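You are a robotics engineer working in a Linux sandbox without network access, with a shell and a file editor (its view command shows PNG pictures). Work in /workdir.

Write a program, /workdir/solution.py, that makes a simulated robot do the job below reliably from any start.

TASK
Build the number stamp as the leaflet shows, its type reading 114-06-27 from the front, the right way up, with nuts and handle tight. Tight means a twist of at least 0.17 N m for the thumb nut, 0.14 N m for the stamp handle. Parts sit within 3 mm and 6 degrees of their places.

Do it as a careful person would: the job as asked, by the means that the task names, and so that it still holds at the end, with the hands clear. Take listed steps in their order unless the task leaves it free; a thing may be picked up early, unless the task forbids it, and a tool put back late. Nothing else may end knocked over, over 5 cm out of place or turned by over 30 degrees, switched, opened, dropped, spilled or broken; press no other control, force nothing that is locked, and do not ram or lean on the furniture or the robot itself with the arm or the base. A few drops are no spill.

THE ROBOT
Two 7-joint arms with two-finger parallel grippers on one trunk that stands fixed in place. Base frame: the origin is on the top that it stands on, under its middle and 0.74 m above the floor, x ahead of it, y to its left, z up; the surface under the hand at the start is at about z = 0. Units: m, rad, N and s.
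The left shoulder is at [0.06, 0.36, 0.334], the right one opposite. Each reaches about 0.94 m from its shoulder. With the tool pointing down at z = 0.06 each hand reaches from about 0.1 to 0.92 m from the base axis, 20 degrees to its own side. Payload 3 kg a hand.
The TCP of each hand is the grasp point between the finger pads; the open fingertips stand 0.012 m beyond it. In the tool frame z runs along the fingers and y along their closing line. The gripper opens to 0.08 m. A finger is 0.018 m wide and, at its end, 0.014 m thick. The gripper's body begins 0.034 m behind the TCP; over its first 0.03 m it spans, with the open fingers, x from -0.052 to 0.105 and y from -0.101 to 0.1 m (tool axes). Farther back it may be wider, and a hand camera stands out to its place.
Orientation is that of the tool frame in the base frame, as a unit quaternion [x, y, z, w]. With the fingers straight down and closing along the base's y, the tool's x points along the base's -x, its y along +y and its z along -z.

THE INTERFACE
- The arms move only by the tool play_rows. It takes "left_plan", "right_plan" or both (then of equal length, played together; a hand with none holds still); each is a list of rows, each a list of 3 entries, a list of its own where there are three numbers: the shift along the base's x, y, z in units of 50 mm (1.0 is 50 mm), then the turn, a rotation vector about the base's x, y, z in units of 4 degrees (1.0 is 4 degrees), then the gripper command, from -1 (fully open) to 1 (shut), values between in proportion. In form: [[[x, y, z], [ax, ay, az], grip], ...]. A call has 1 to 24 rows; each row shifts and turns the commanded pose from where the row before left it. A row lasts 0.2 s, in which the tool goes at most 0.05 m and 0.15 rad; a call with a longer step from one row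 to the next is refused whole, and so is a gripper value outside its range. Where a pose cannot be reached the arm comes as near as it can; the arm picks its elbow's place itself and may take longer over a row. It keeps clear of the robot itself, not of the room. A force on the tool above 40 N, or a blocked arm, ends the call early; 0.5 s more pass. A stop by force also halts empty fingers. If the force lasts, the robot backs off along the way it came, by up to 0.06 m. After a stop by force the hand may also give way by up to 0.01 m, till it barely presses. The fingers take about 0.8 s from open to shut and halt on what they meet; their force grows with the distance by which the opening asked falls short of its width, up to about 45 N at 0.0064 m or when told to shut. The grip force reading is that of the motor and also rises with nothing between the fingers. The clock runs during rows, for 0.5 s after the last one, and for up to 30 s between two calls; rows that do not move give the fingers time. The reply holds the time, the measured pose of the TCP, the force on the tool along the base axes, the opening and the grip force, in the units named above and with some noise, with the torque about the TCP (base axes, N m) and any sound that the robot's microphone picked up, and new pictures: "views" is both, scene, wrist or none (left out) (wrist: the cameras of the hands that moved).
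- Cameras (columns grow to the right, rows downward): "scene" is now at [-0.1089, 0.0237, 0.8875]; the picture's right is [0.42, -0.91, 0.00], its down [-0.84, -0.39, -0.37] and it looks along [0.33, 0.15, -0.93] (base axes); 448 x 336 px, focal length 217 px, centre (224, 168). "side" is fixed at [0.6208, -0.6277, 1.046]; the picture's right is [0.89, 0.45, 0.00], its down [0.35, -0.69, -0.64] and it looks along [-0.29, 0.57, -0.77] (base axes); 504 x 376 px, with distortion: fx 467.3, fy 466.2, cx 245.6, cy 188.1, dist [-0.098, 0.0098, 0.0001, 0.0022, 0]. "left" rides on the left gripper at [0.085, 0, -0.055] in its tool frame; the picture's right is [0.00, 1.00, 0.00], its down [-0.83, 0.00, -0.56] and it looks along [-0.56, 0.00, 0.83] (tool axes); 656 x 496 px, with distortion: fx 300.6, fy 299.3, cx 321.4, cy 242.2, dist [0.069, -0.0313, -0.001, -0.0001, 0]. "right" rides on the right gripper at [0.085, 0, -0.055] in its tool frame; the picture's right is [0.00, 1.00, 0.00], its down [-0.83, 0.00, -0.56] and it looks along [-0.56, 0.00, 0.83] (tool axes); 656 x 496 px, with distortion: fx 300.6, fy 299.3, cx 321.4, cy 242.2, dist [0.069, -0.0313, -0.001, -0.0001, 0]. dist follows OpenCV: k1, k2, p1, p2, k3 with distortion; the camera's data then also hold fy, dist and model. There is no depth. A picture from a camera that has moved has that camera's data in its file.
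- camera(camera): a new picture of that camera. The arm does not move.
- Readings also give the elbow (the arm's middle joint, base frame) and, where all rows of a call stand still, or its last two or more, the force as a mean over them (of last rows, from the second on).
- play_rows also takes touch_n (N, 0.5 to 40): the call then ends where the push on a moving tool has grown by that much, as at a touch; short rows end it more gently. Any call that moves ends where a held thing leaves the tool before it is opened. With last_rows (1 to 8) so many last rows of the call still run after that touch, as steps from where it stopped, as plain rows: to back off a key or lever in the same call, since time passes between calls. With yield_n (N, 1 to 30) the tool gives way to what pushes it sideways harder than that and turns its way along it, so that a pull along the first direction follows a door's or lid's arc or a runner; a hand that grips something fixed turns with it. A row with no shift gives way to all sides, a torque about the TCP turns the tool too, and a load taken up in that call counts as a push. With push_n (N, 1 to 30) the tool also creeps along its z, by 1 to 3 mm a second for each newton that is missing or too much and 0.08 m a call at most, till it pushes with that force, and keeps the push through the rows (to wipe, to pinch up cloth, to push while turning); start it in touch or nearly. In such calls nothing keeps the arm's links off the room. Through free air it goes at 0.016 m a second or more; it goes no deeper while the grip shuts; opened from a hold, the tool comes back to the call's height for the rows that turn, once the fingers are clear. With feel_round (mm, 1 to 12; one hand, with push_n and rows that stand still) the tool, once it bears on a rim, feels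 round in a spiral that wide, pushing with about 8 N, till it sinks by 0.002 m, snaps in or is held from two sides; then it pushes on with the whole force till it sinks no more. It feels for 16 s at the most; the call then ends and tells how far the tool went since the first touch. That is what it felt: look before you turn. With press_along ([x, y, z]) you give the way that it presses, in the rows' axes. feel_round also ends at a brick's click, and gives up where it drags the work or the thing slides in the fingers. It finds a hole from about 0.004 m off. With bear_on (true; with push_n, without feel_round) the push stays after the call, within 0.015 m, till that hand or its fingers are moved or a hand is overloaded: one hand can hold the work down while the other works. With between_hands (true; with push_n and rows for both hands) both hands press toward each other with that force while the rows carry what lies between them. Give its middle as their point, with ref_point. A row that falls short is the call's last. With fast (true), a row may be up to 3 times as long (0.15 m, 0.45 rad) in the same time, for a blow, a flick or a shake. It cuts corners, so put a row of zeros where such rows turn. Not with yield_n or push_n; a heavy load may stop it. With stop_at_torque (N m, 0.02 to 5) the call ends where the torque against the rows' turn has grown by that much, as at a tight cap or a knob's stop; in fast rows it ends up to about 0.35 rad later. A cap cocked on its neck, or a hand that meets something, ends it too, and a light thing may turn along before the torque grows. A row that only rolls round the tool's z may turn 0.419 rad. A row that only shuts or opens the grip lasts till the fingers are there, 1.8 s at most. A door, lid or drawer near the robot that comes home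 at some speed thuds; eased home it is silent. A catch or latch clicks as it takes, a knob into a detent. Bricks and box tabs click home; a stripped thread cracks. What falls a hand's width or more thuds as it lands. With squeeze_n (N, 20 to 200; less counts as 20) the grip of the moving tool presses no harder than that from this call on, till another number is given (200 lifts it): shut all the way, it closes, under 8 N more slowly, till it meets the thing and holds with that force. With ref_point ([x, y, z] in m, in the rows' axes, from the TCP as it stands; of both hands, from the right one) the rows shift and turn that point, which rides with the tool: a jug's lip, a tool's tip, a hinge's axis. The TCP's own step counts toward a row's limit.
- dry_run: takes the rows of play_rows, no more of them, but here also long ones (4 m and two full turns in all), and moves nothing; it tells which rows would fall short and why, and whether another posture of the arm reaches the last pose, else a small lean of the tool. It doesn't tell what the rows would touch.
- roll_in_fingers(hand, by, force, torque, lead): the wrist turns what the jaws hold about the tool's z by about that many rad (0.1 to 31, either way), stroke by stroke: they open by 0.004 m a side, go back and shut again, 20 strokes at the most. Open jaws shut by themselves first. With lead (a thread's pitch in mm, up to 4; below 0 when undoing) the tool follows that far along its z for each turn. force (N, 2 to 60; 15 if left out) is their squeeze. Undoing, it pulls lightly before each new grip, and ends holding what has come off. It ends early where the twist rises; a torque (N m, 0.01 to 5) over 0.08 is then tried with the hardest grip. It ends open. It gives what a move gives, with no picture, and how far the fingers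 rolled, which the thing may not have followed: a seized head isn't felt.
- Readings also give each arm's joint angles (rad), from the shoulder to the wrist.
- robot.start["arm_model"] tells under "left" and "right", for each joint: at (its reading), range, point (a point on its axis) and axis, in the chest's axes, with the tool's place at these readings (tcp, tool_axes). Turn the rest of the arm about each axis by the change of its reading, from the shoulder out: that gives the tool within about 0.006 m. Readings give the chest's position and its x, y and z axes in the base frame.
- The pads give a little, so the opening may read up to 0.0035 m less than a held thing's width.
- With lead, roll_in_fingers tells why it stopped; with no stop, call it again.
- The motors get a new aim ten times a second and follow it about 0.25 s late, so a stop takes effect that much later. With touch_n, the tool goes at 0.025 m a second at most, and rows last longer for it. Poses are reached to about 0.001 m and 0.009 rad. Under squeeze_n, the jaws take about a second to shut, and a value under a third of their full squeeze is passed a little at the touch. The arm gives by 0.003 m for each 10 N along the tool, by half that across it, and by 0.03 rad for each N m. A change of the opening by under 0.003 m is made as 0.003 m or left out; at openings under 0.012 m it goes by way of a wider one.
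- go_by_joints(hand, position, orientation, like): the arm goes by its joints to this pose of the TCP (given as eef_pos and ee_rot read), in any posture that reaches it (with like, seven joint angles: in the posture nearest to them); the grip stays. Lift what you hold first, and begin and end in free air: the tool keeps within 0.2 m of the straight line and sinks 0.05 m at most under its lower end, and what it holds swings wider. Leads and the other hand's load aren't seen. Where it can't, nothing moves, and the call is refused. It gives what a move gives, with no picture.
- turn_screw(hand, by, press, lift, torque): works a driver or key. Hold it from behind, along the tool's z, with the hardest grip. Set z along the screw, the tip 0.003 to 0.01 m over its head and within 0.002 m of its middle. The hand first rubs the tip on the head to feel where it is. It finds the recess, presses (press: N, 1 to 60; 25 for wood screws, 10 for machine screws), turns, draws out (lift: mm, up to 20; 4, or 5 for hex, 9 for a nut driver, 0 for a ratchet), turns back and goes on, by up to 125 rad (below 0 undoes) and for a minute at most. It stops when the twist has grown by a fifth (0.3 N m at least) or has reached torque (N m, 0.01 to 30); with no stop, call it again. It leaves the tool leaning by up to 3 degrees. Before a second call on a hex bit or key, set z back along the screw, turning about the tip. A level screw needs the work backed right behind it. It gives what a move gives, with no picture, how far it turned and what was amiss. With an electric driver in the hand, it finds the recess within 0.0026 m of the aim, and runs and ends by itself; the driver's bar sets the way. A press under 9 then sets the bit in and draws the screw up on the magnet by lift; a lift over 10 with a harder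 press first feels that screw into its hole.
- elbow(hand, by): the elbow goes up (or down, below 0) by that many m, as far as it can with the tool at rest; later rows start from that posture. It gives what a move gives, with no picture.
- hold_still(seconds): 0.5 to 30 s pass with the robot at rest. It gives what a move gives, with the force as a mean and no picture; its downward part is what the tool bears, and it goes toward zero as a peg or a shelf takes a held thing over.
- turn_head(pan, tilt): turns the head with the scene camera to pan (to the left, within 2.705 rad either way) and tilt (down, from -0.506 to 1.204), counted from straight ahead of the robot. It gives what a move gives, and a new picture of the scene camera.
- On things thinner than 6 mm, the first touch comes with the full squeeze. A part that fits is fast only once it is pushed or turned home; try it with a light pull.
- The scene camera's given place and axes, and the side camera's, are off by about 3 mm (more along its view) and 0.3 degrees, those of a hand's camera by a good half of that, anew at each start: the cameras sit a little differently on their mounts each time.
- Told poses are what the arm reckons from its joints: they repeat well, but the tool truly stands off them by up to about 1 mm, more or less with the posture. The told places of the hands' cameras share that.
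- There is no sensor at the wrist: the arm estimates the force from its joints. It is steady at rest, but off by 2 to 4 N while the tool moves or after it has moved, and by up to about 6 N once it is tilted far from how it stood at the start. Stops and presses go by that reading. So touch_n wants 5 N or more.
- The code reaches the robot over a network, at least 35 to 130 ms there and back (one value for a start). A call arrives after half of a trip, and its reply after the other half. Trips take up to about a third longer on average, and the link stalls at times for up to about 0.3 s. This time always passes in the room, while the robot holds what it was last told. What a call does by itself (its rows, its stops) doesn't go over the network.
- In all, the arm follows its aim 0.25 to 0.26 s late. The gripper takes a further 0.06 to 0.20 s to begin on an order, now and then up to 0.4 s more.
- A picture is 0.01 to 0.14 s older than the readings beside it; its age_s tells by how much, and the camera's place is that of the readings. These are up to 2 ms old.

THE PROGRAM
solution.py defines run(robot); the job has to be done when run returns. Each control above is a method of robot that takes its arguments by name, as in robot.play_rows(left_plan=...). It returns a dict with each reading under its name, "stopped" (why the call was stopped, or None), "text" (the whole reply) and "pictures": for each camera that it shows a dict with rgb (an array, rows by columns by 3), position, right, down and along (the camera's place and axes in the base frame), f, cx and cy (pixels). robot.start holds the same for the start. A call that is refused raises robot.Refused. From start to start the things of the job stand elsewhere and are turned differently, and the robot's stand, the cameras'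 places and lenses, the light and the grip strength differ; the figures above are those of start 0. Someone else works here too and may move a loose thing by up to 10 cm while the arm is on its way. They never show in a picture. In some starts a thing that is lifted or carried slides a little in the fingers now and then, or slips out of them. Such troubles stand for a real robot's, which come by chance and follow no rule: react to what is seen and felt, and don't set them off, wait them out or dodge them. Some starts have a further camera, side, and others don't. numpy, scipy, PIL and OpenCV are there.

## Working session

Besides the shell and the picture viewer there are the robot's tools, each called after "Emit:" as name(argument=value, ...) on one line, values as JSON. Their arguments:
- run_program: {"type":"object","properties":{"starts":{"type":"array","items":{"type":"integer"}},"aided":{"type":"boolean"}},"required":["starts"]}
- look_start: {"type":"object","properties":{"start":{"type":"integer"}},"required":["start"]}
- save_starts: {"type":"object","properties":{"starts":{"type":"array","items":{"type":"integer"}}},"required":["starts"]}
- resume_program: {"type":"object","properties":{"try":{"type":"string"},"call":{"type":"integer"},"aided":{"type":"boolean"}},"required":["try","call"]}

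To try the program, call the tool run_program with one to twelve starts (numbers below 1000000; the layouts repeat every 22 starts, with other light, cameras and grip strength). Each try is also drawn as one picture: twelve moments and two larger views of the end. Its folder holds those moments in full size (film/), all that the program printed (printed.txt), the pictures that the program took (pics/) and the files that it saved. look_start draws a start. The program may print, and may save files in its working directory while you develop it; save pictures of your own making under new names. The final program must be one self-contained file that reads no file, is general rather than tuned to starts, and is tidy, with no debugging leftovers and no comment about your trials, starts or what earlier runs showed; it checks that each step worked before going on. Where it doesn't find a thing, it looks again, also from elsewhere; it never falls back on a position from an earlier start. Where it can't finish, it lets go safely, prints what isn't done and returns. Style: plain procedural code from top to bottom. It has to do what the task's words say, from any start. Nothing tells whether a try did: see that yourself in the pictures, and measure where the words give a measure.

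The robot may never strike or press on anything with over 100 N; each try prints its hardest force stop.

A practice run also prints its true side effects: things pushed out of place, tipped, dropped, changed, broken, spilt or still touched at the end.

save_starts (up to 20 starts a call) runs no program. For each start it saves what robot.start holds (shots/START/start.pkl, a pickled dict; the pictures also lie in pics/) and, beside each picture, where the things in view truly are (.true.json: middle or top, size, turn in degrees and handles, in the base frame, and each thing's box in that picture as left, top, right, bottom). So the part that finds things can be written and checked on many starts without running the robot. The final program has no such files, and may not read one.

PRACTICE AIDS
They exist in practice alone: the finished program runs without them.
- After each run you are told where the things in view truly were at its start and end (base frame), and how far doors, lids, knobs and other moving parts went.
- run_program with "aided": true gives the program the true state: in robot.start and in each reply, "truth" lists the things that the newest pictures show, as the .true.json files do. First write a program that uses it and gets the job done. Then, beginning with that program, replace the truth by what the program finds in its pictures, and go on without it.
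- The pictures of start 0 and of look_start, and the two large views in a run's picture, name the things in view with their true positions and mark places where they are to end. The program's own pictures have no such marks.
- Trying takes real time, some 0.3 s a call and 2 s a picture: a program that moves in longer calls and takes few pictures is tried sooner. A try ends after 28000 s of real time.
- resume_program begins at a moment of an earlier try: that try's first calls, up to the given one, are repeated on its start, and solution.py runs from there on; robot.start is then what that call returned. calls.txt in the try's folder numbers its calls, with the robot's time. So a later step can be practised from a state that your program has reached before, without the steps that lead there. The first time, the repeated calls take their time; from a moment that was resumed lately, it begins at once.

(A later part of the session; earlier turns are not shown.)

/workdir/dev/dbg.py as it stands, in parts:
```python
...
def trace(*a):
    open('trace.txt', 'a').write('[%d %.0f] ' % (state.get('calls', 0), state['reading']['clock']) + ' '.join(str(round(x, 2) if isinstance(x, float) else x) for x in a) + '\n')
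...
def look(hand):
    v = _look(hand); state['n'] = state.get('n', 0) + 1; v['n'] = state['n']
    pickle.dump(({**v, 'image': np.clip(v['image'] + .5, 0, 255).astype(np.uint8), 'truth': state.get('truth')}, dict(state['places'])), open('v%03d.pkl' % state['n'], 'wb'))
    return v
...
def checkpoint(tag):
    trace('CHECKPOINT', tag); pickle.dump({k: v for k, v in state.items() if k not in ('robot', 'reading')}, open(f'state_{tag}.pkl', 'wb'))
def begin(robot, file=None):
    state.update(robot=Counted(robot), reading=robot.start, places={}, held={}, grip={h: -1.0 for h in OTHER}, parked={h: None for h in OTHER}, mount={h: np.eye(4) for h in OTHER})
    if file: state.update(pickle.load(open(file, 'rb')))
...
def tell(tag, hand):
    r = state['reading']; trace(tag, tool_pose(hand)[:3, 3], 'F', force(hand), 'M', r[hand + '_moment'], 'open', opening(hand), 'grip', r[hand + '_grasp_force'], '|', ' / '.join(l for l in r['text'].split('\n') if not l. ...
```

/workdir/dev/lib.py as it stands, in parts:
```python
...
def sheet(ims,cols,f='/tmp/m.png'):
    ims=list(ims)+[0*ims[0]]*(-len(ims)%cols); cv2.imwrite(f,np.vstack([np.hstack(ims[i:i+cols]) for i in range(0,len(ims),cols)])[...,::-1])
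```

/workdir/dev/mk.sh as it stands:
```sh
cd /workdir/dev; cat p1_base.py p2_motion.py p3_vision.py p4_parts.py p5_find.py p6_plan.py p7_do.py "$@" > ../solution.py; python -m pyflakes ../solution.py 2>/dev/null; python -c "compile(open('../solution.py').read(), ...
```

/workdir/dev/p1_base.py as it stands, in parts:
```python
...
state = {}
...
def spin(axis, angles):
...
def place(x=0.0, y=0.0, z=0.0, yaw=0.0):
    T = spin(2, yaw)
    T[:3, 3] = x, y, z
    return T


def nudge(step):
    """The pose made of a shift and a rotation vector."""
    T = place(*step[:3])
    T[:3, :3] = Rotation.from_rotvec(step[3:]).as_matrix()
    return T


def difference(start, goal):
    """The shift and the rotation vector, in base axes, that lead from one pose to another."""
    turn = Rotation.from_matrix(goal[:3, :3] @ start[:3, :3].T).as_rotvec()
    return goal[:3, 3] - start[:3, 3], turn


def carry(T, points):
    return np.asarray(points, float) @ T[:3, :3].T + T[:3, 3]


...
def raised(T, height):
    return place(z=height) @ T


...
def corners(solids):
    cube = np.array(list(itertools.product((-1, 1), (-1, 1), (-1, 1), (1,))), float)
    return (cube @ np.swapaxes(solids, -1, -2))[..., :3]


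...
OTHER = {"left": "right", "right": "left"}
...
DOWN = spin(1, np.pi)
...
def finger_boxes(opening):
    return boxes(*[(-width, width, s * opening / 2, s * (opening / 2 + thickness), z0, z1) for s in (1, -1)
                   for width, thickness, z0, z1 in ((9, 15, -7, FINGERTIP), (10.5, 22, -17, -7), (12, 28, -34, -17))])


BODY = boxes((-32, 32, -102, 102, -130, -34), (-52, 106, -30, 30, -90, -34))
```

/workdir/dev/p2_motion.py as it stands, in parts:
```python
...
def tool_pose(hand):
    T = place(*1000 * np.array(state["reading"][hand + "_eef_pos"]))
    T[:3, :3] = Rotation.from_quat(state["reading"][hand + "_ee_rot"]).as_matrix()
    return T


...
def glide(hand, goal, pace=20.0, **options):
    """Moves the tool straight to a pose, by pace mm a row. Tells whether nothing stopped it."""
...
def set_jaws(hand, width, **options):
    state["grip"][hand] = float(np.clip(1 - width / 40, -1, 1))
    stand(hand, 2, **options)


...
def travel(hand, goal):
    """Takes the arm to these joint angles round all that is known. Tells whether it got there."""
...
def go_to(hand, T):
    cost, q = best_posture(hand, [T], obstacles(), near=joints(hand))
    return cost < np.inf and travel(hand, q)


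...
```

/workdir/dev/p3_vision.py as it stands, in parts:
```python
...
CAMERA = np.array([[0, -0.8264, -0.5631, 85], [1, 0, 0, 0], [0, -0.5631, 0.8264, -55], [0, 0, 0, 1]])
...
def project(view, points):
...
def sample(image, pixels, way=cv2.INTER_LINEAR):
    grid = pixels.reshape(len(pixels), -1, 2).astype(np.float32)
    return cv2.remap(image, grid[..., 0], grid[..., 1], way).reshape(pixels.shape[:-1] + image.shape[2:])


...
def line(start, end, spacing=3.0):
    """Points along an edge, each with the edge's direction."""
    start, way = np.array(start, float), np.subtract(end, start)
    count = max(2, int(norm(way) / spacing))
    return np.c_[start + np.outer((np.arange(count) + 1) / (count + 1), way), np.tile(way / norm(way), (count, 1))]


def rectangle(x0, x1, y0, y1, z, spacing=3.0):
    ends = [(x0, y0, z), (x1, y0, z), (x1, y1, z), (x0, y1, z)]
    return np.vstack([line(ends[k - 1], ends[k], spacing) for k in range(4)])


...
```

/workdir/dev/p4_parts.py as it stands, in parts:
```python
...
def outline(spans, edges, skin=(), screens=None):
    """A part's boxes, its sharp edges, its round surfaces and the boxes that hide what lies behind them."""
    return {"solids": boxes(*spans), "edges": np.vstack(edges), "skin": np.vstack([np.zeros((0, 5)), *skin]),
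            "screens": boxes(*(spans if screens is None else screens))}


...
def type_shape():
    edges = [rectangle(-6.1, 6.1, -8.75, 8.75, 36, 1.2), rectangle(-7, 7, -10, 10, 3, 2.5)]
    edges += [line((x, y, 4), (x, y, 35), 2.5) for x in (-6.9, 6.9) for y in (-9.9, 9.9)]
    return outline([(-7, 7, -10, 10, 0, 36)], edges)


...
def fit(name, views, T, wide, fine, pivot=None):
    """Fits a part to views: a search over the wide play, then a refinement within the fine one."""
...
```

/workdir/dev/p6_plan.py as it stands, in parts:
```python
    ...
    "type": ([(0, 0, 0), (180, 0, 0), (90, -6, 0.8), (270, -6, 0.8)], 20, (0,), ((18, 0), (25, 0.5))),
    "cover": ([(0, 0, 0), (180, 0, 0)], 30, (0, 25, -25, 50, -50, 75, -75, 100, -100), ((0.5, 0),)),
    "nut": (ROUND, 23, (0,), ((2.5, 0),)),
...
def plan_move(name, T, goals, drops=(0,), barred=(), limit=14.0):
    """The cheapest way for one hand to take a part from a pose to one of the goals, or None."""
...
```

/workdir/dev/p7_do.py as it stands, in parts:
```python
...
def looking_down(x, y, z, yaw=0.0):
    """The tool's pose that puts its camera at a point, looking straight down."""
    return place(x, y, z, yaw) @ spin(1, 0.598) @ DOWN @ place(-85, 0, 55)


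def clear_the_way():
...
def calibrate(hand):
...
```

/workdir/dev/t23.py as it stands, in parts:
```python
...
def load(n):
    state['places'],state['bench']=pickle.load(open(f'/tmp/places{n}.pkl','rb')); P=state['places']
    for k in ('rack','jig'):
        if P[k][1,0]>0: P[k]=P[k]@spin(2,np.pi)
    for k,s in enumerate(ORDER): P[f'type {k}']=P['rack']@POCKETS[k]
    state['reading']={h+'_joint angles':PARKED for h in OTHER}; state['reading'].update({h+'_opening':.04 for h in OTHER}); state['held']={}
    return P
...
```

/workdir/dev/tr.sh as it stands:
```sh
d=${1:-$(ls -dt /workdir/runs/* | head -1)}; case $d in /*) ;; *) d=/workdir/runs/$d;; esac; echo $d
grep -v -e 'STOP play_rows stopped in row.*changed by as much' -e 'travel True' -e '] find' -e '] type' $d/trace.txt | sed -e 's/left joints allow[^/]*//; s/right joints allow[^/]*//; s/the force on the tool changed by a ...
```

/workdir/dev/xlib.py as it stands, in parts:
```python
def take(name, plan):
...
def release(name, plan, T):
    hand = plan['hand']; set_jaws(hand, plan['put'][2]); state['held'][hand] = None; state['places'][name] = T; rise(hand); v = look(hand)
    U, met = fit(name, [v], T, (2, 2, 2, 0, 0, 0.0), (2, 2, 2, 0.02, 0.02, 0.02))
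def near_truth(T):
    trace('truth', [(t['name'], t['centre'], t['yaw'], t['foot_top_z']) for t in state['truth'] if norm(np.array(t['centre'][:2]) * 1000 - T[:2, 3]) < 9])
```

View /tmp/m.png

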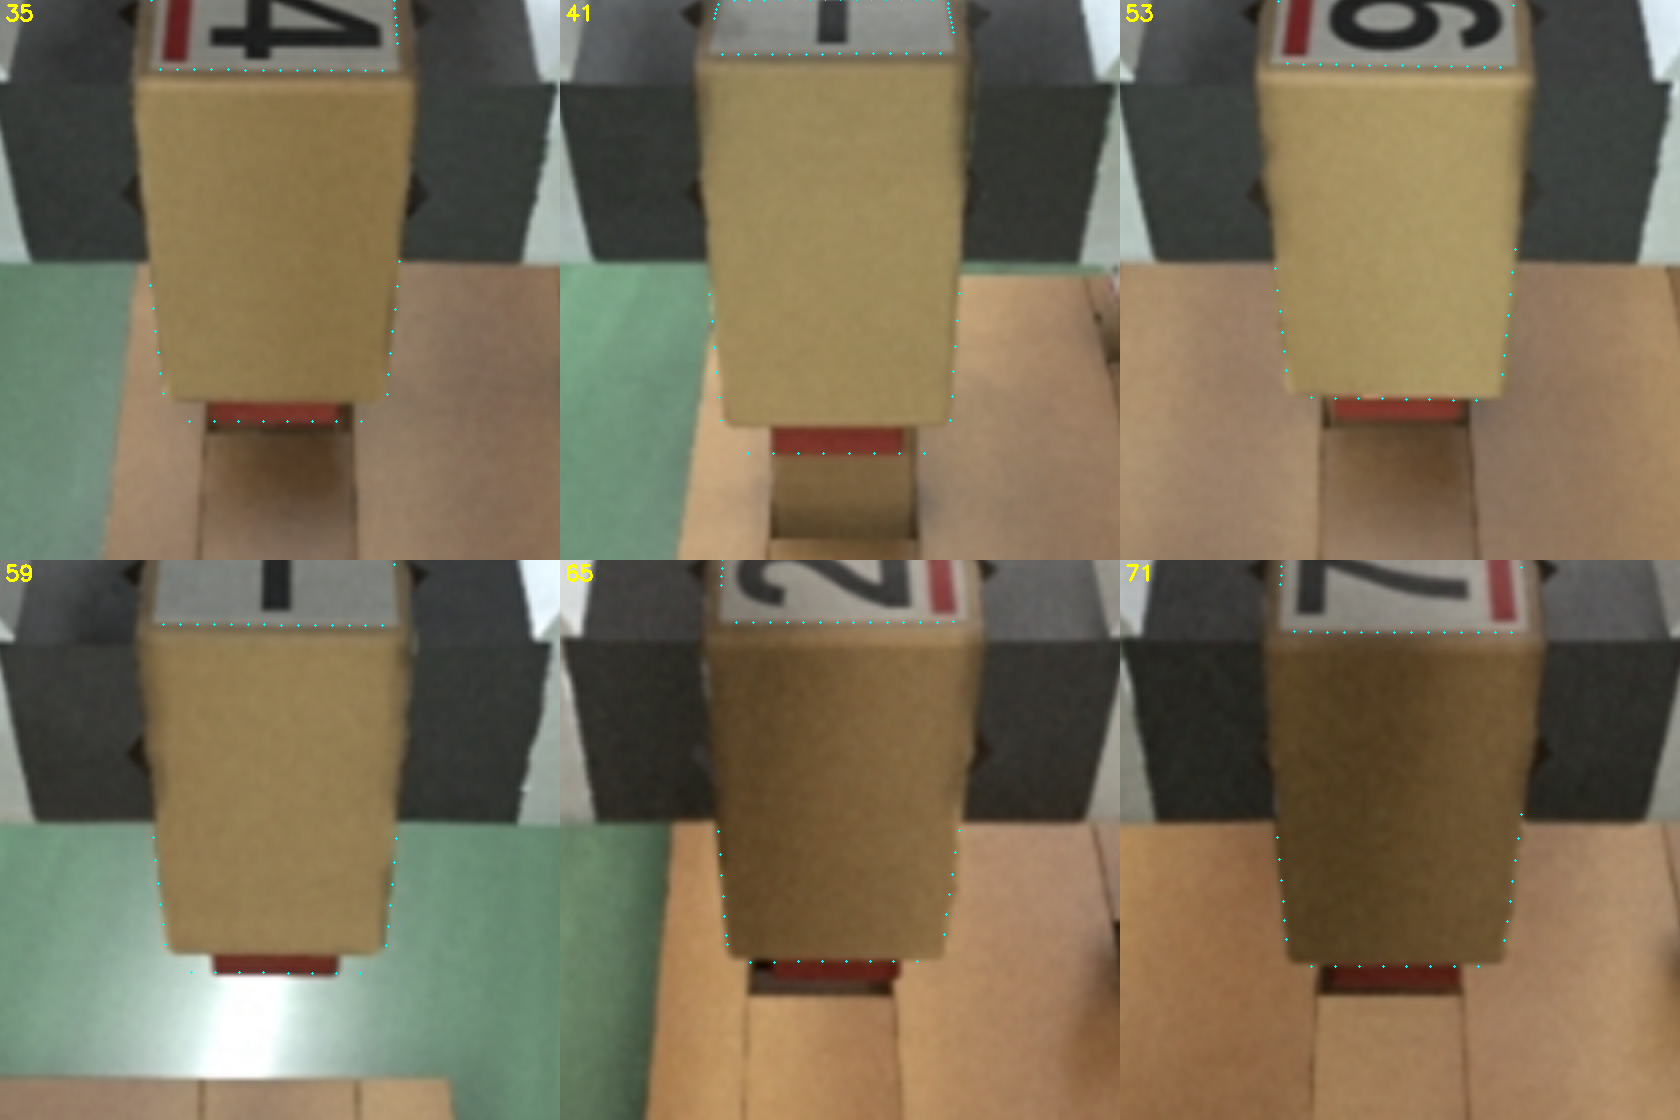

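```bash
cd /workdir/dev && cat > t26.py <<'E'
from lib import *
d='/workdir/runs/013_start10'
fits=[]
f=open(d+'/fits.pkl','rb')
while True:
    try: fits.append(pickle.load(f))
    except EOFError: break
ims=[]
for n in (23,29,35,41,47,53,59,65,71):
    v,state['places']=pickle.load(open(d+'/v%03d.pkl'%n,'rb'))
    if not v['held']: print(n,'none'); continue
    name,T=list(v['held'].items())[0]
    eye=carry(inv(T),v['eye'][:3,3]); s=np.sign(eye[0])
    # rectify the plane of the near face
    y,z=np.meshgrid(np.arange(-14,14,.1),np.arange(42,-6,-.1))
    im=sample(v['image'].astype(np.float32),project(v,carry(T,np.stack([0*y+7*s,y,z],2))),cv2.INTER_CUBIC).clip(0,255).astype(np.uint8).copy()
    for zz in (0,3,5,36): cv2.line(im,(0,int((42-zz)*10)),(30,int((42-zz)*10)),(0,255,255),1)
    for yy in (-10,10): cv2.line(im,(int((yy+14)*10),440),(int((yy+14)*10),480),(0,255,255),1)
    print(n,name,eye)
    ims.append(im)
sheet(ims,5)
E
python t26.py
```

```text
23 type 1 5 [-85.81  -1.2   84.28]
29 type 1 10 [84.08  0.3  84.23]
35 type 4 3 [84.11  1.78 84.38]
41 type - 2 [93.06  0.68 69.49]
47 type 0 0 [-72.52   1.84  98.38]
53 type 6 7 [85.63  0.47 84.  ]
59 type - 8 [85.49  1.32 84.65]
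65 type 2 9 [-84.13   2.44  83.19]
71 type 7 4 [-83.47   1.8   83.75]
```

View /tmp/m.png

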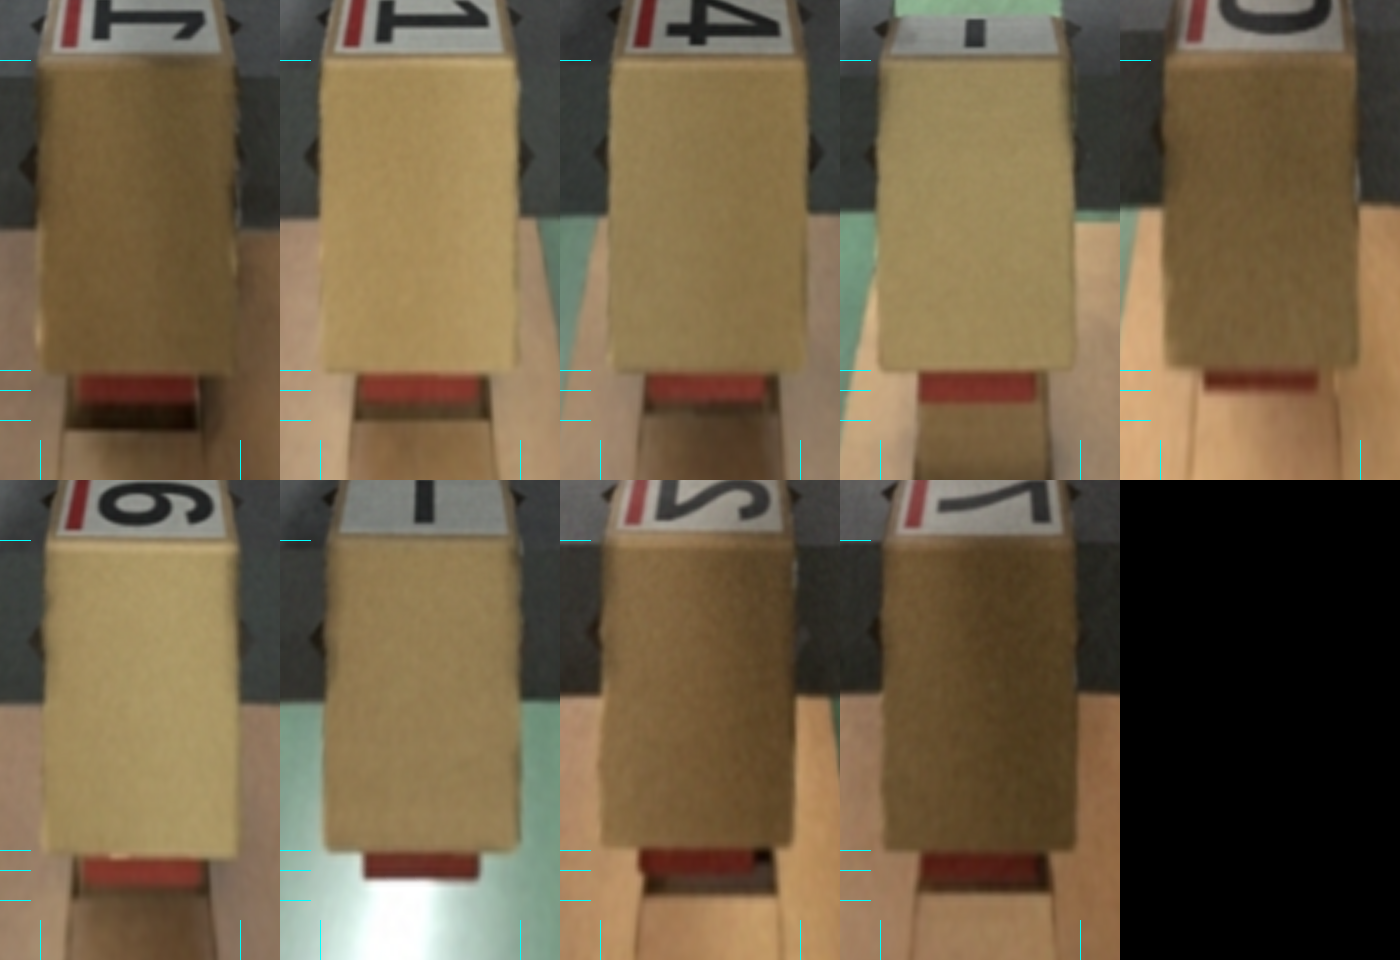

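```bash
cd /workdir/dev && python - <<'E'
s=open('p4_parts.py').read()
s=s.replace('''    edges = [rectangle(-6.1, 6.1, -8.75, 8.75, 36, 1.2), rectangle(-7, 7, -10, 10, 3, 2.5)]
    edges += [line((x, y, 4), (x, y, 35), 2.5) for x in (-6.9, 6.9) for y in (-9.9, 9.9)]
    return outline([(-7, 7, -10, 10, 0, 36)], edges)''','''    edges = [rectangle(-6.1, 6.1, -8.75, 8.75, 36, 1.2), rectangle(-7, 7, -10, 10, 4.9, 1.5), rectangle(-5, 5, -6, 6, 0, 2)]
    edges += [line((x, y, 5), (x, y, 35), 2.5) for x in (-6.9, 6.9) for y in (-9.9, 9.9)]
    return outline([(-7, 7, -10, 10, 0, 36)], edges, screens=[(-7, 7, -10, 10, 4.9, 36), (-5, 5, -6, 6, 0, 5)])''')
open('p4_parts.py','w').write(s)
s=open('p6_plan.py').read()
s=s.replace('''100, -100), ((0.5, 0),)),''','''100, -100), ((-5, 0), (0.5, 0.2))),''')
open('p6_plan.py','w').write(s)
E
cat > t27.py <<'E'
from lib import *
d='/workdir/runs/013_start10'
for n in (23,29,35,41,47,53,59,65,71):
    v,state['places']=pickle.load(open(d+'/v%03d.pkl'%n,'rb')); v['image']=v['image'].astype(np.float32)
    name,T=list(v['held'].items())[0]
    for off in (np.zeros(6),[2,0,1,0,.05,0],[-2,0,-1,0,-.05,0]):
        U,met=fit(name,[v],v['tool']@nudge(np.array(off,float))@inv(v['tool'])@T,(3,0,3,0,0.1,0),(2,1,2,0.01,0.05,0.01),pivot=v['tool'])
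        dd=difference(inv(v['tool'])@T,inv(v['tool'])@U); print(n,name,dd[0],np.degrees(dd[1]),round(met,2),end=' | ')
    print()
E
python t27.py; ls ../runs/013_start10 | grep -v '^v0'; cat ../runs/013_start10/printed.txt | tail -20
```

```text
23 type 1 5 [ 1.04  0.23 -0.58] [ 0.48  0.48 -0.06] 0.89 | 23 type 1 5 [ 0.94  0.23 -0.47] [ 0.48  0.61 -0.07] 0.89 | 23 type 1 5 [ 0.81 -0.08 -0.36] [-0.14  0.7   0.04] 0.89 | 
29 type 1 10 [-1.47 -0.14  2.47] [-0.2   3.63  0.02] 0.75 | 29 type 1 10 [0.02 0.04 0.44] [ 0.14  1.31 -0.04] 0.82 | 29 type 1 10 [-1.38 -0.15  2.33] [-0.2   3.42  0.01] 0.71 | 
35 type 4 3 [ 0.64 -0.7  -0.38] [ 0.02  0.36 -0.01] 0.89 | 35 type 4 3 [ 0.52 -0.7  -0.24] [ 0.01  0.51 -0.01] 0.89 | 35 type 4 3 [ 0.62 -0.7  -0.37] [ 0.02  0.35 -0.01] 0.89 | 
41 type - 2 [ 0.26  0.37 -0.26] [ 0.23  0.52 -0.11] 0.89 | 41 type - 2 [ 0.09  0.37 -0.01] [ 0.22  0.96 -0.1 ] 0.94 | 41 type - 2 [ 0.28  0.37 -0.31] [ 0.22  0.43 -0.1 ] 0.88 | 
47 type 0 0 [-0.09 -0.    0.06] [-0.03  0.25 -0.11] 1.0 | 47 type 0 0 [-0.22  0.01  0.21] [-0.01  0.37 -0.1 ] 0.98 | 47 type 0 0 [-0.21  0.    0.18] [-0.01  0.34 -0.1 ] 0.98 | 
53 type 6 7 [ 0.74  0.19 -0.1 ] [-0.32  0.43  0.17] 0.88 | 53 type 6 7 [ 0.72  0.22 -0.06] [-0.32  0.48  0.19] 0.9 | 53 type 6 7 [ 0.72  0.19 -0.06] [-0.32  0.48  0.18] 0.88 | 
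59 type - 8 [ 0.29 -0.15 -0.18] [-0.04  0.23  0.03] 0.97 | 59 type - 8 [ 0.26 -0.15 -0.13] [-0.05  0.3   0.04] 0.97 | 59 type - 8 [ 0.27 -0.15 -0.14] [-0.05  0.29  0.03] 0.97 | 
65 type 2 9 [-0.16 -0.39 -0.13] [ 0.15  0.43 -0.03] 0.93 | 65 type 2 9 [-0.34 -0.38  0.1 ] [ 0.19  0.7  -0.04] 0.93 | 65 type 2 9 [-0.4  -0.38  0.19] [ 0.21  0.8  -0.05] 0.93 | 
71 type 7 4 [ 0.23 -0.21 -0.13] [-0.02  0.07  0.02] 0.83 | 71 type 7 4 [ 0.08 -0.19  0.02] [-0.02  0.19  0.02] 0.91 | 71 type 7 4 [ 0.21 -0.21 -0.08] [-0.03  0.15  0.02] 0.81 | 
calls.txt
film
film.png
fits.pkl
pics
printed.txt
solution.py
state_types.pkl
trace.txt
```

```bash
cd /workdir/dev && cat > x4.py <<'E'

def in_hand(hand, v):
    name, H = state['held'][hand]
    T, met = fit(name, [v], v['tool'] @ H, (0,) * 6, (1, 1, 0.5, 0.01, 0.01, 0.01), pivot=v['tool'])
    state['held'][hand] = name, inv(v['tool']) @ T; v['held'][name] = T
def run(robot):
    begin(robot, '/workdir/runs/013_start10/state_types.pkl'); P = state['places']; state['calls'] = 284; state['logfits'] = 1; state['n'] = 100
    del P['type 7 4']
    goal = raised(P['frame'], 34)
    plan = plan_move('cover', P['cover'], [goal, goal @ spin(2, np.pi)]); hand = plan['hand']
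    trace('=====', hand, plan['cost'], plan['grasp'][1][:3].ravel(), plan['take'][2:], plan['put'][2:], P['cover'][:3].ravel())
    rel = inv(P['frame']) @ plan['goal']
    travel(hand, plan['put'][1]); v = look(hand); P['frame'], met = fit('frame', [v], P['frame'], (3, 3, 0, 0, 0, 0.01), (2, 2, 0.5, 0, 0, 0.01))
    take('cover', plan); plan['goal'] = P['frame'] @ rel; F = P['frame']
    travel(hand, plan['put'][1]); v = look(hand); in_hand(hand, v); fit('frame', [v], F, (0,) * 6, (2, 2, 0.5, 0, 0, 0.01))
    aim = F @ rel @ inv(state['held'][hand][1])
    glide(hand, raised(aim, 18), 8); v = look(hand); in_hand(hand, v); fit('frame', [v], F, (0,) * 6, (2, 2, 0.5, 0, 0, 0.01))
    aim = F @ rel @ inv(state['held'][hand][1])
    for k in range(2):
        glide(hand, raised(aim, 15), 3); trace('err', difference(aim, tool_pose(hand))[0], np.degrees(difference(aim, tool_pose(hand))[1]))
    checkpoint('above')
    glide(hand, raised(aim, -3), 2, touch_n=8); tell('down', hand); trace('err', difference(aim, tool_pose(hand))[0], np.degrees(difference(aim, tool_pose(hand))[1]))
    look(hand)
    release('cover', plan, F @ rel); near_truth(F)
    checkpoint('cover')
E
sh mk.sh dbg.py xlib.py x4.py
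```

```text
(no output)
```

Emit:
resume_program(try="013_start10", call=284, aided=true)

```text
start 10: the program ran to its end; ended at 422 s after 24 calls; force stops 0; side effects: none; picture: runs/014_start10/film.png
truly, at the start (base frame, m): stamp frame middle [0.328, -0.046, 0.023], turned -72.0 degrees; number type middle [0.313, 0.285, 0.023], turned -80.0 degrees; number type middle [0.376, 0.249, 0.023], turned -80.0 degrees; number type middle [0.274, 0.185, 0.023], turned -80.0 degrees; dash type middle [0.361, 0.34, 0.023], turned -80.0 degrees; number type middle [0.25, 0.321, 0.023], turned -80.0 degrees; number type middle [0.329, 0.195, 0.023], turned -80.0 degrees; dash type middle [0.266, 0.231, 0.023], turned -80.0 degrees; number type middle [0.369, 0.295, 0.023], turned -80.0 degrees; number type middle [0.306, 0.331, 0.023], turned -80.0 degrees; stamp cover middle [0.137, -0.153, 0.008], turned 97.0 degrees; thumb nut middle [0.428, -0.142, 0.008], turned 8.0 degrees; thumb nut middle [0.391, -0.263, 0.008], turned -125.0 degrees; stamp handle middle [0.469, -0.24, 0.018], turned -78.0 degrees; stamp leaflet middle [0.58, 0.035, 0.133], turned -86.0 degrees; cover rest middle [0.29, -0.29, 0.006], turned -90.0 degrees
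truly, at the end (base frame, m): stamp frame middle [0.238, 0.0, 0.04], turned -90.0 degrees; number type middle [0.246, 0.072, 0.033], turned -90.0 degrees; number type middle [0.245, 0.054, 0.033], turned -89.0 degrees; number type middle [0.249, 0.036, 0.04], turned -90.0 degrees; dash type middle [0.245, -0.036, 0.033], turned -90.0 degrees; number type middle [0.242, -0.001, 0.04], turned -90.0 degrees; number type middle [0.245, -0.018, 0.033], turned -90.0 degrees; dash type middle [0.242, 0.017, 0.04], turned -90.0 degrees; number type middle [0.245, -0.055, 0.033], turned -91.0 degrees; number type middle [0.168, -0.113, 0.007], turned 149.0 degrees; stamp cover middle [0.136, -0.153, 0.008], turned 97.0 degrees; thumb nut middle [0.428, -0.142, 0.008], turned 8.0 degrees; thumb nut middle [0.391, -0.263, 0.008], turned -125.0 degrees; stamp handle middle [0.469, -0.24, 0.018], turned -78.0 degrees; spare type middle [0.384, 0.204, 0.023], turned -80.0 degrees; spare type middle [0.321, 0.24, 0.023], turned -80.0 degrees
```

```bash
cd /workdir/dev && sh tr.sh | cut -c1-300; ls ../runs/014_start10
```

```text
/workdir/runs/014_start10
[284 397] ===== left 1.1 [-1. 0. 0. -25. 0. 1. 0. 0. -0. 0. -1. 12.5] (46, 0) (46, 0) [0.11 0.99 0.01 136.4 -0.99 0.11 0. -152.53 -0. -0.01 1. 0.76]
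[286 398] fit frame [101] at [245.15 -1.45 17.61] moved [-0.48 -0.64 0.13] [0. -0. -0.29] met 0.79
[289 402] fit cover [102] at [136.01 -153.9 0.76] moved [-0.38 -1.36 0.] [0. -0. 0.49] met 0.89
[291 404] fit cover [103] at [136.25 -154.03 0.76] moved [0.23 -0.13 0.] [-0. 0. 0.11] met 0.8
[292 405] at grasp [133.4 -129.2 26.6] F [-0.5 0.5 1.4] M [0.01, -0.12, -0.04] open 46.1 grip 0.0 | / stopped in row 3 (left hand): TOUCH
[292 405] err [0.06 0.02 13.31] [0. -0.01 -0.]
[294 408] closed [133.5 -129.1 26.6] F [0.9 -0.1 -0.2] M [0.11, 0.14, -0.06] open 0.0 grip 27.4 | 
[296 411] lifted [133.2 -129. 92.] F [-0.3 0.6 -0.2] M [-0.07, 0.03, -0.25] open 0.0 grip 27.1 | 
[297 411] fit cover [104] at [135.9 -154.45 66.17] moved [-0.02 -0.54 0.04] [0.04 -0.01 -0.34] met 0.2
[299 413] fit cover [105] at [245.54 -2.3 68.24] moved [0.06 -0.27 0.03] [0.08 -0. -0.01] met 0.3
[299 413] fit frame [105] at [245.03 -1.49 17.7] moved [-0.12 -0.03 0.09] [-0. 0. -0.07] met 0.73
[301 415] fit cover [106] at [245.75 -0.79 68.98] moved [0.37 -0.21 -0.04] [0.01 -0.04 0.19] met 0.28
[301 415] fit frame [106] at [245.31 -1.52 17.68] moved [0.17 -0.07 0.07] [0. 0. -0.04] met 0.76
[302 416] err [0.07 0.56 15.47] [-0.13 -0.15 0.12]
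[303 417] err [-0.93 -0.94 14.37] [-0.13 0.33 0.2]
[303 417] CHECKPOINT above
[304 419] down [245.4 24.7 74.9] F [-0.9 0.3 0.7] M [0.02, -0.04, 0.01] open 0.0 grip 27.6 | 
[304 419] err [0.47 -0.04 -2.43] [-0.13 -0.16 -0.36]
[308 422] fit cover [108] at [245.44 -1.85 49.2] moved [0.29 -0.4 -2.41] [0.21 -0.28 0.21] met 0.59
[308 422] truth [('stamp frame', [0.238, 0.0, 0.04], -90.0, [0.017, 0.063]), ('number type', [0.242, -0.001, 0.04], -90.0, [0.02, 0.06])]
[308 422] CHECKPOINT cover
calls.txt
film
film.png
fits.pkl
pics
printed.txt
solution.py
state_above.pkl
state_cover.pkl
trace.txt
v101.pkl
v102.pkl
v103.pkl
v104.pkl
v105.pkl
v106.pkl
v107.pkl
v108.pkl
```

View /workdir/runs/014_start10/film.png

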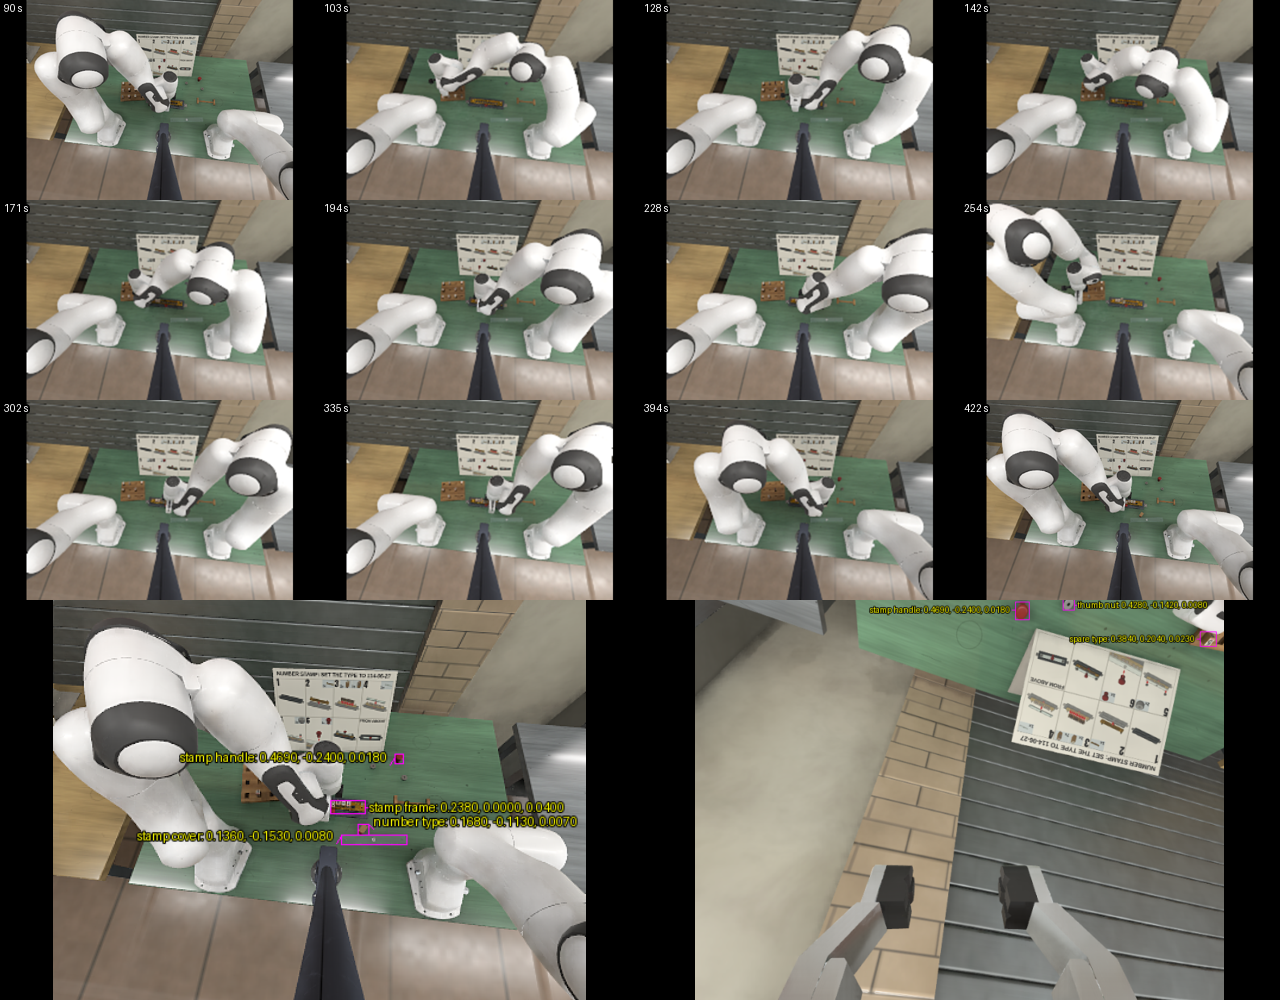

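```bash
cd /workdir/dev && python - <<'E'
from lib import *
ims=[]
for d,n in (('013_start10',72),('013_start10',74),('014_start10',101),('014_start10',102)):
    v,_=pickle.load(open(f'/workdir/runs/{d}/v%03d.pkl'%n,'rb')); ims.append(v['image'][::-1,::-1])
    print(d,n,[(t['name'][:8],t['centre'],t['foot_top_z']) for t in v['truth'] or [] if 'type' in t['name'] and t['centre'][1]<0.1])
sheet(ims,2)
E
diff <(head -284 ../runs/013_start10/calls.txt) <(head -284 ../runs/014_start10/calls.txt) | head
```

```text
013_start10 72 [('number t', [0.246, 0.073, 0.033], [0.015, 0.051]), ('number t', [0.246, 0.054, 0.033], [0.015, 0.051]), ('number t', [0.246, 0.036, 0.033], [0.015, 0.051]), ('dash typ', [0.246, -0.036, 0.033], [0.015, 0.051]), ('number t', [0.246, 0.0, 0.033], [0.015, 0.051]), ('number t', [0.245, -0.018, 0.033], [0.015, 0.051]), ('dash typ', [0.246, 0.018, 0.033], [0.015, 0.051]), ('number t', [0.246, -0.054, 0.033], [0.015, 0.051]), ('number t', [0.343, -0.073, 0.007], [0.0, 0.014])]
013_start10 74 [('number t', [0.246, 0.073, 0.033], [0.015, 0.051]), ('number t', [0.246, 0.054, 0.033], [0.015, 0.051]), ('number t', [0.246, 0.036, 0.033], [0.015, 0.051]), ('dash typ', [0.246, -0.036, 0.033], [0.015, 0.051]), ('number t', [0.246, 0.0, 0.033], [0.015, 0.051]), ('number t', [0.245, -0.018, 0.033], [0.015, 0.051]), ('dash typ', [0.246, 0.018, 0.033], [0.015, 0.051]), ('number t', [0.246, -0.054, 0.033], [0.015, 0.051]), ('number t', [0.343, -0.073, 0.007], [0.0, 0.014])]
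014_start10 101 [('number t', [0.246, 0.072, 0.033], [0.015, 0.051]), ('number t', [0.245, 0.054, 0.033], [0.015, 0.051]), ('number t', [0.249, 0.036, 0.04], [0.02, 0.06]), ('dash typ', [0.245, -0.036, 0.033], [0.015, 0.051]), ('number t', [0.242, -0.001, 0.04], [0.02, 0.06]), ('number t', [0.245, -0.018, 0.033], [0.015, 0.051]), ('dash typ', [0.242, 0.017, 0.04], [0.02, 0.06]), ('number t', [0.245, -0.055, 0.033], [0.015, 0.051]), ('number t', [0.177, -0.113, 0.007], [0.0, 0.014])]
014_start10 102 [('number t', [0.246, 0.072, 0.033], [0.015, 0.051]), ('number t', [0.245, 0.054, 0.033], [0.015, 0.051]), ('number t', [0.249, 0.036, 0.04], [0.02, 0.06]), ('dash typ', [0.245, -0.036, 0.033], [0.015, 0.051]), ('number t', [0.242, -0.001, 0.04], [0.02, 0.06]), ('number t', [0.245, -0.018, 0.033], [0.015, 0.051]), ('dash typ', [0.242, 0.017, 0.04], [0.02, 0.06]), ('number t', [0.245, -0.055, 0.033], [0.015, 0.051]), ('number t', [0.177, -0.113, 0.007], [0.0, 0.014])]
70,284c70,284
< 70 100.1 s go_by_joints
< 71 102.8 s go_by_joints
< 72 103.0 s camera
< 73 104.6 s play_rows
< 74 104.7 s camera
< 75 106.2 s play_rows
< 76 107.6 s play_rows
< 77 108.8 s play_rows
< 78 110.2 s play_rows
```

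View /tmp/m.png

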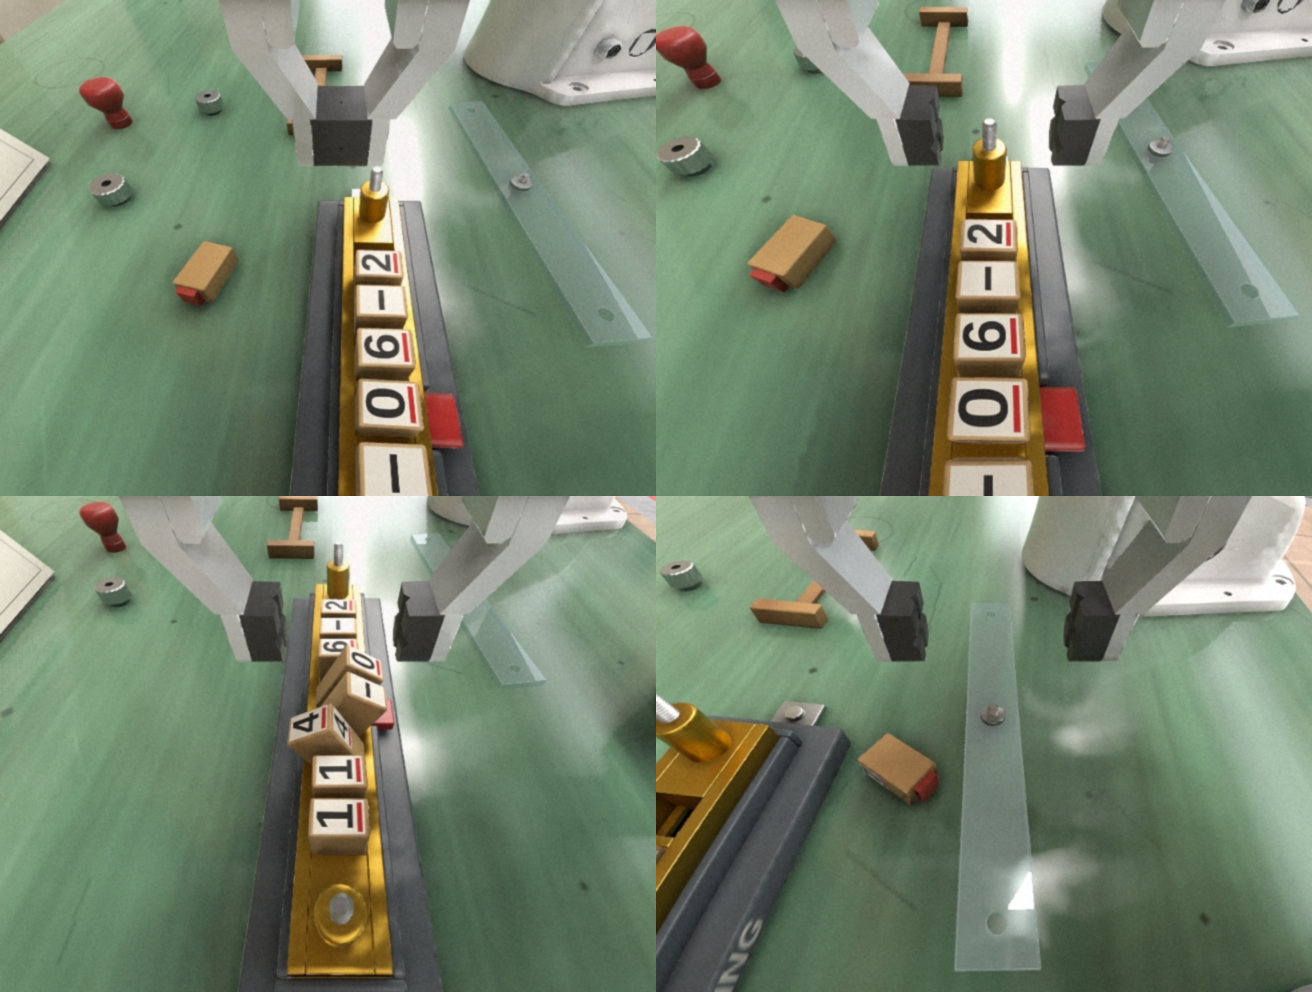

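```bash
cd /workdir/dev && cat > x5.py <<'E'

def run(robot):
    begin(robot); state['logfits'] = 0
    clear_the_way()
    go_to('left', looking_down(300, 300, 450)); calibrate('left')
    state['parked'] = {h: True for h in OTHER}
    T = place(300, -120, 330) @ DOWN
    go_to('right', T); set_jaws('right', 20); state['parked'] = {h: True for h in OTHER}
    eye = np.eye(4); eye[:3, :3] = np.array([[-1, 0, 0], [0, 0, -1], [0, -1, 0]]).T; eye[:3, 3] = 300, 190, 370
    for roll in (0, np.pi / 2, -np.pi / 2, np.pi):
        if go_to('left', eye @ spin(2, roll) @ inv(CAMERA)): break
    for yaw in (0, 0.5, np.pi / 2):
        glide('right', T @ spin(2, yaw)); v = look('left'); pickle.dump(tool_pose('right'), open('o%03d.pkl' % v['n'], 'wb')); trace(v['n'], v['eye'][:3].ravel())
E
sh mk.sh dbg.py x5.py
```

```text
(no output)
```

Emit:
run_program(starts=[10], aided=true)

```text
start 10: the program ran to its end; ended at 31 s after 24 calls; force stops 0; side effects: none; picture: runs/015_start10/film.png
truly, at the start (base frame, m): stamp frame middle [0.328, -0.046, 0.023], turned -72.0 degrees; number type middle [0.313, 0.285, 0.023], turned -80.0 degrees; number type middle [0.376, 0.249, 0.023], turned -80.0 degrees; number type middle [0.274, 0.185, 0.023], turned -80.0 degrees; dash type middle [0.361, 0.34, 0.023], turned -80.0 degrees; number type middle [0.25, 0.321, 0.023], turned -80.0 degrees; number type middle [0.329, 0.195, 0.023], turned -80.0 degrees; dash type middle [0.266, 0.231, 0.023], turned -80.0 degrees; number type middle [0.369, 0.295, 0.023], turned -80.0 degrees; number type middle [0.306, 0.331, 0.023], turned -80.0 degrees; stamp cover middle [0.137, -0.153, 0.008], turned 97.0 degrees; thumb nut middle [0.428, -0.142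, 0.008], turned 8.0 degrees; thumb nut middle [0.391, -0.263, 0.008], turned -125.0 degrees; stamp handle middle [0.469, -0.24, 0.018], turned -78.0 degrees; stamp leaflet middle [0.58, 0.035, 0.133], turned -86.0 degrees; cover rest middle [0.29, -0.29, 0.006], turned -90.0 degrees
truly, at the end (base frame, m): stamp frame middle [0.328, -0.046, 0.023], turned -72.0 degrees; number type middle [0.313, 0.285, 0.023], turned -80.0 degrees; number type middle [0.376, 0.249, 0.023], turned -80.0 degrees; number type middle [0.274, 0.185, 0.023], turned -80.0 degrees; dash type middle [0.361, 0.34, 0.023], turned -80.0 degrees; number type middle [0.25, 0.321, 0.023], turned -80.0 degrees; number type middle [0.329, 0.195, 0.023], turned -80.0 degrees; dash type middle [0.266, 0.231, 0.023], turned -80.0 degrees; number type middle [0.369, 0.295, 0.023], turned -80.0 degrees; number type middle [0.306, 0.331, 0.023], turned -80.0 degrees; stamp cover middle [0.137, -0.153, 0.008], turned 97.0 degrees; thumb nut middle [0.428, -0.142, 0.008], turned 8.0 degrees; thumb nut middle [0.391, -0.263, 0.008], turned -125.0 degrees; stamp handle middle [0.469, -0.24, 0.018], turned -78.0 degrees; cover rest middle [0.29, -0.29, 0.006], turned -90.0 degrees; stamp leaflet middle [0.58, 0.035, 0.133], turned -86.0 degrees
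```

```bash
cd /workdir/dev && python - <<'E'
from lib import *
d='/workdir/runs/015_start10'
v,_=pickle.load(open(d+'/v004.pkl','rb')); T=pickle.load(open(d+'/o004.pkl','rb'))
print(carry(inv(T),v['eye'][:3,3]))
ims=[]
for y0 in (0,):
    x,z=np.meshgrid(np.arange(-130,150,.3),np.arange(-190,30,.3))
    im=sample(v['image'],project(v,carry(T,np.stack([x,0*x+y0,z],2))),cv2.INTER_CUBIC).copy()
    for b in np.concatenate([BODY,finger_boxes(20)]):
        c=corners(b[None])[0]; p=((c[:,[0,2]]-[-130,-190])/.3).astype(int); cv2.rectangle(im,tuple(map(int,p.min(0))),tuple(map(int,p.max(0))),(0,255,255),1)
    ims.append(im)
sheet(ims,1)
E
```

```text
[ -1.75 307.6  -41.04]
```

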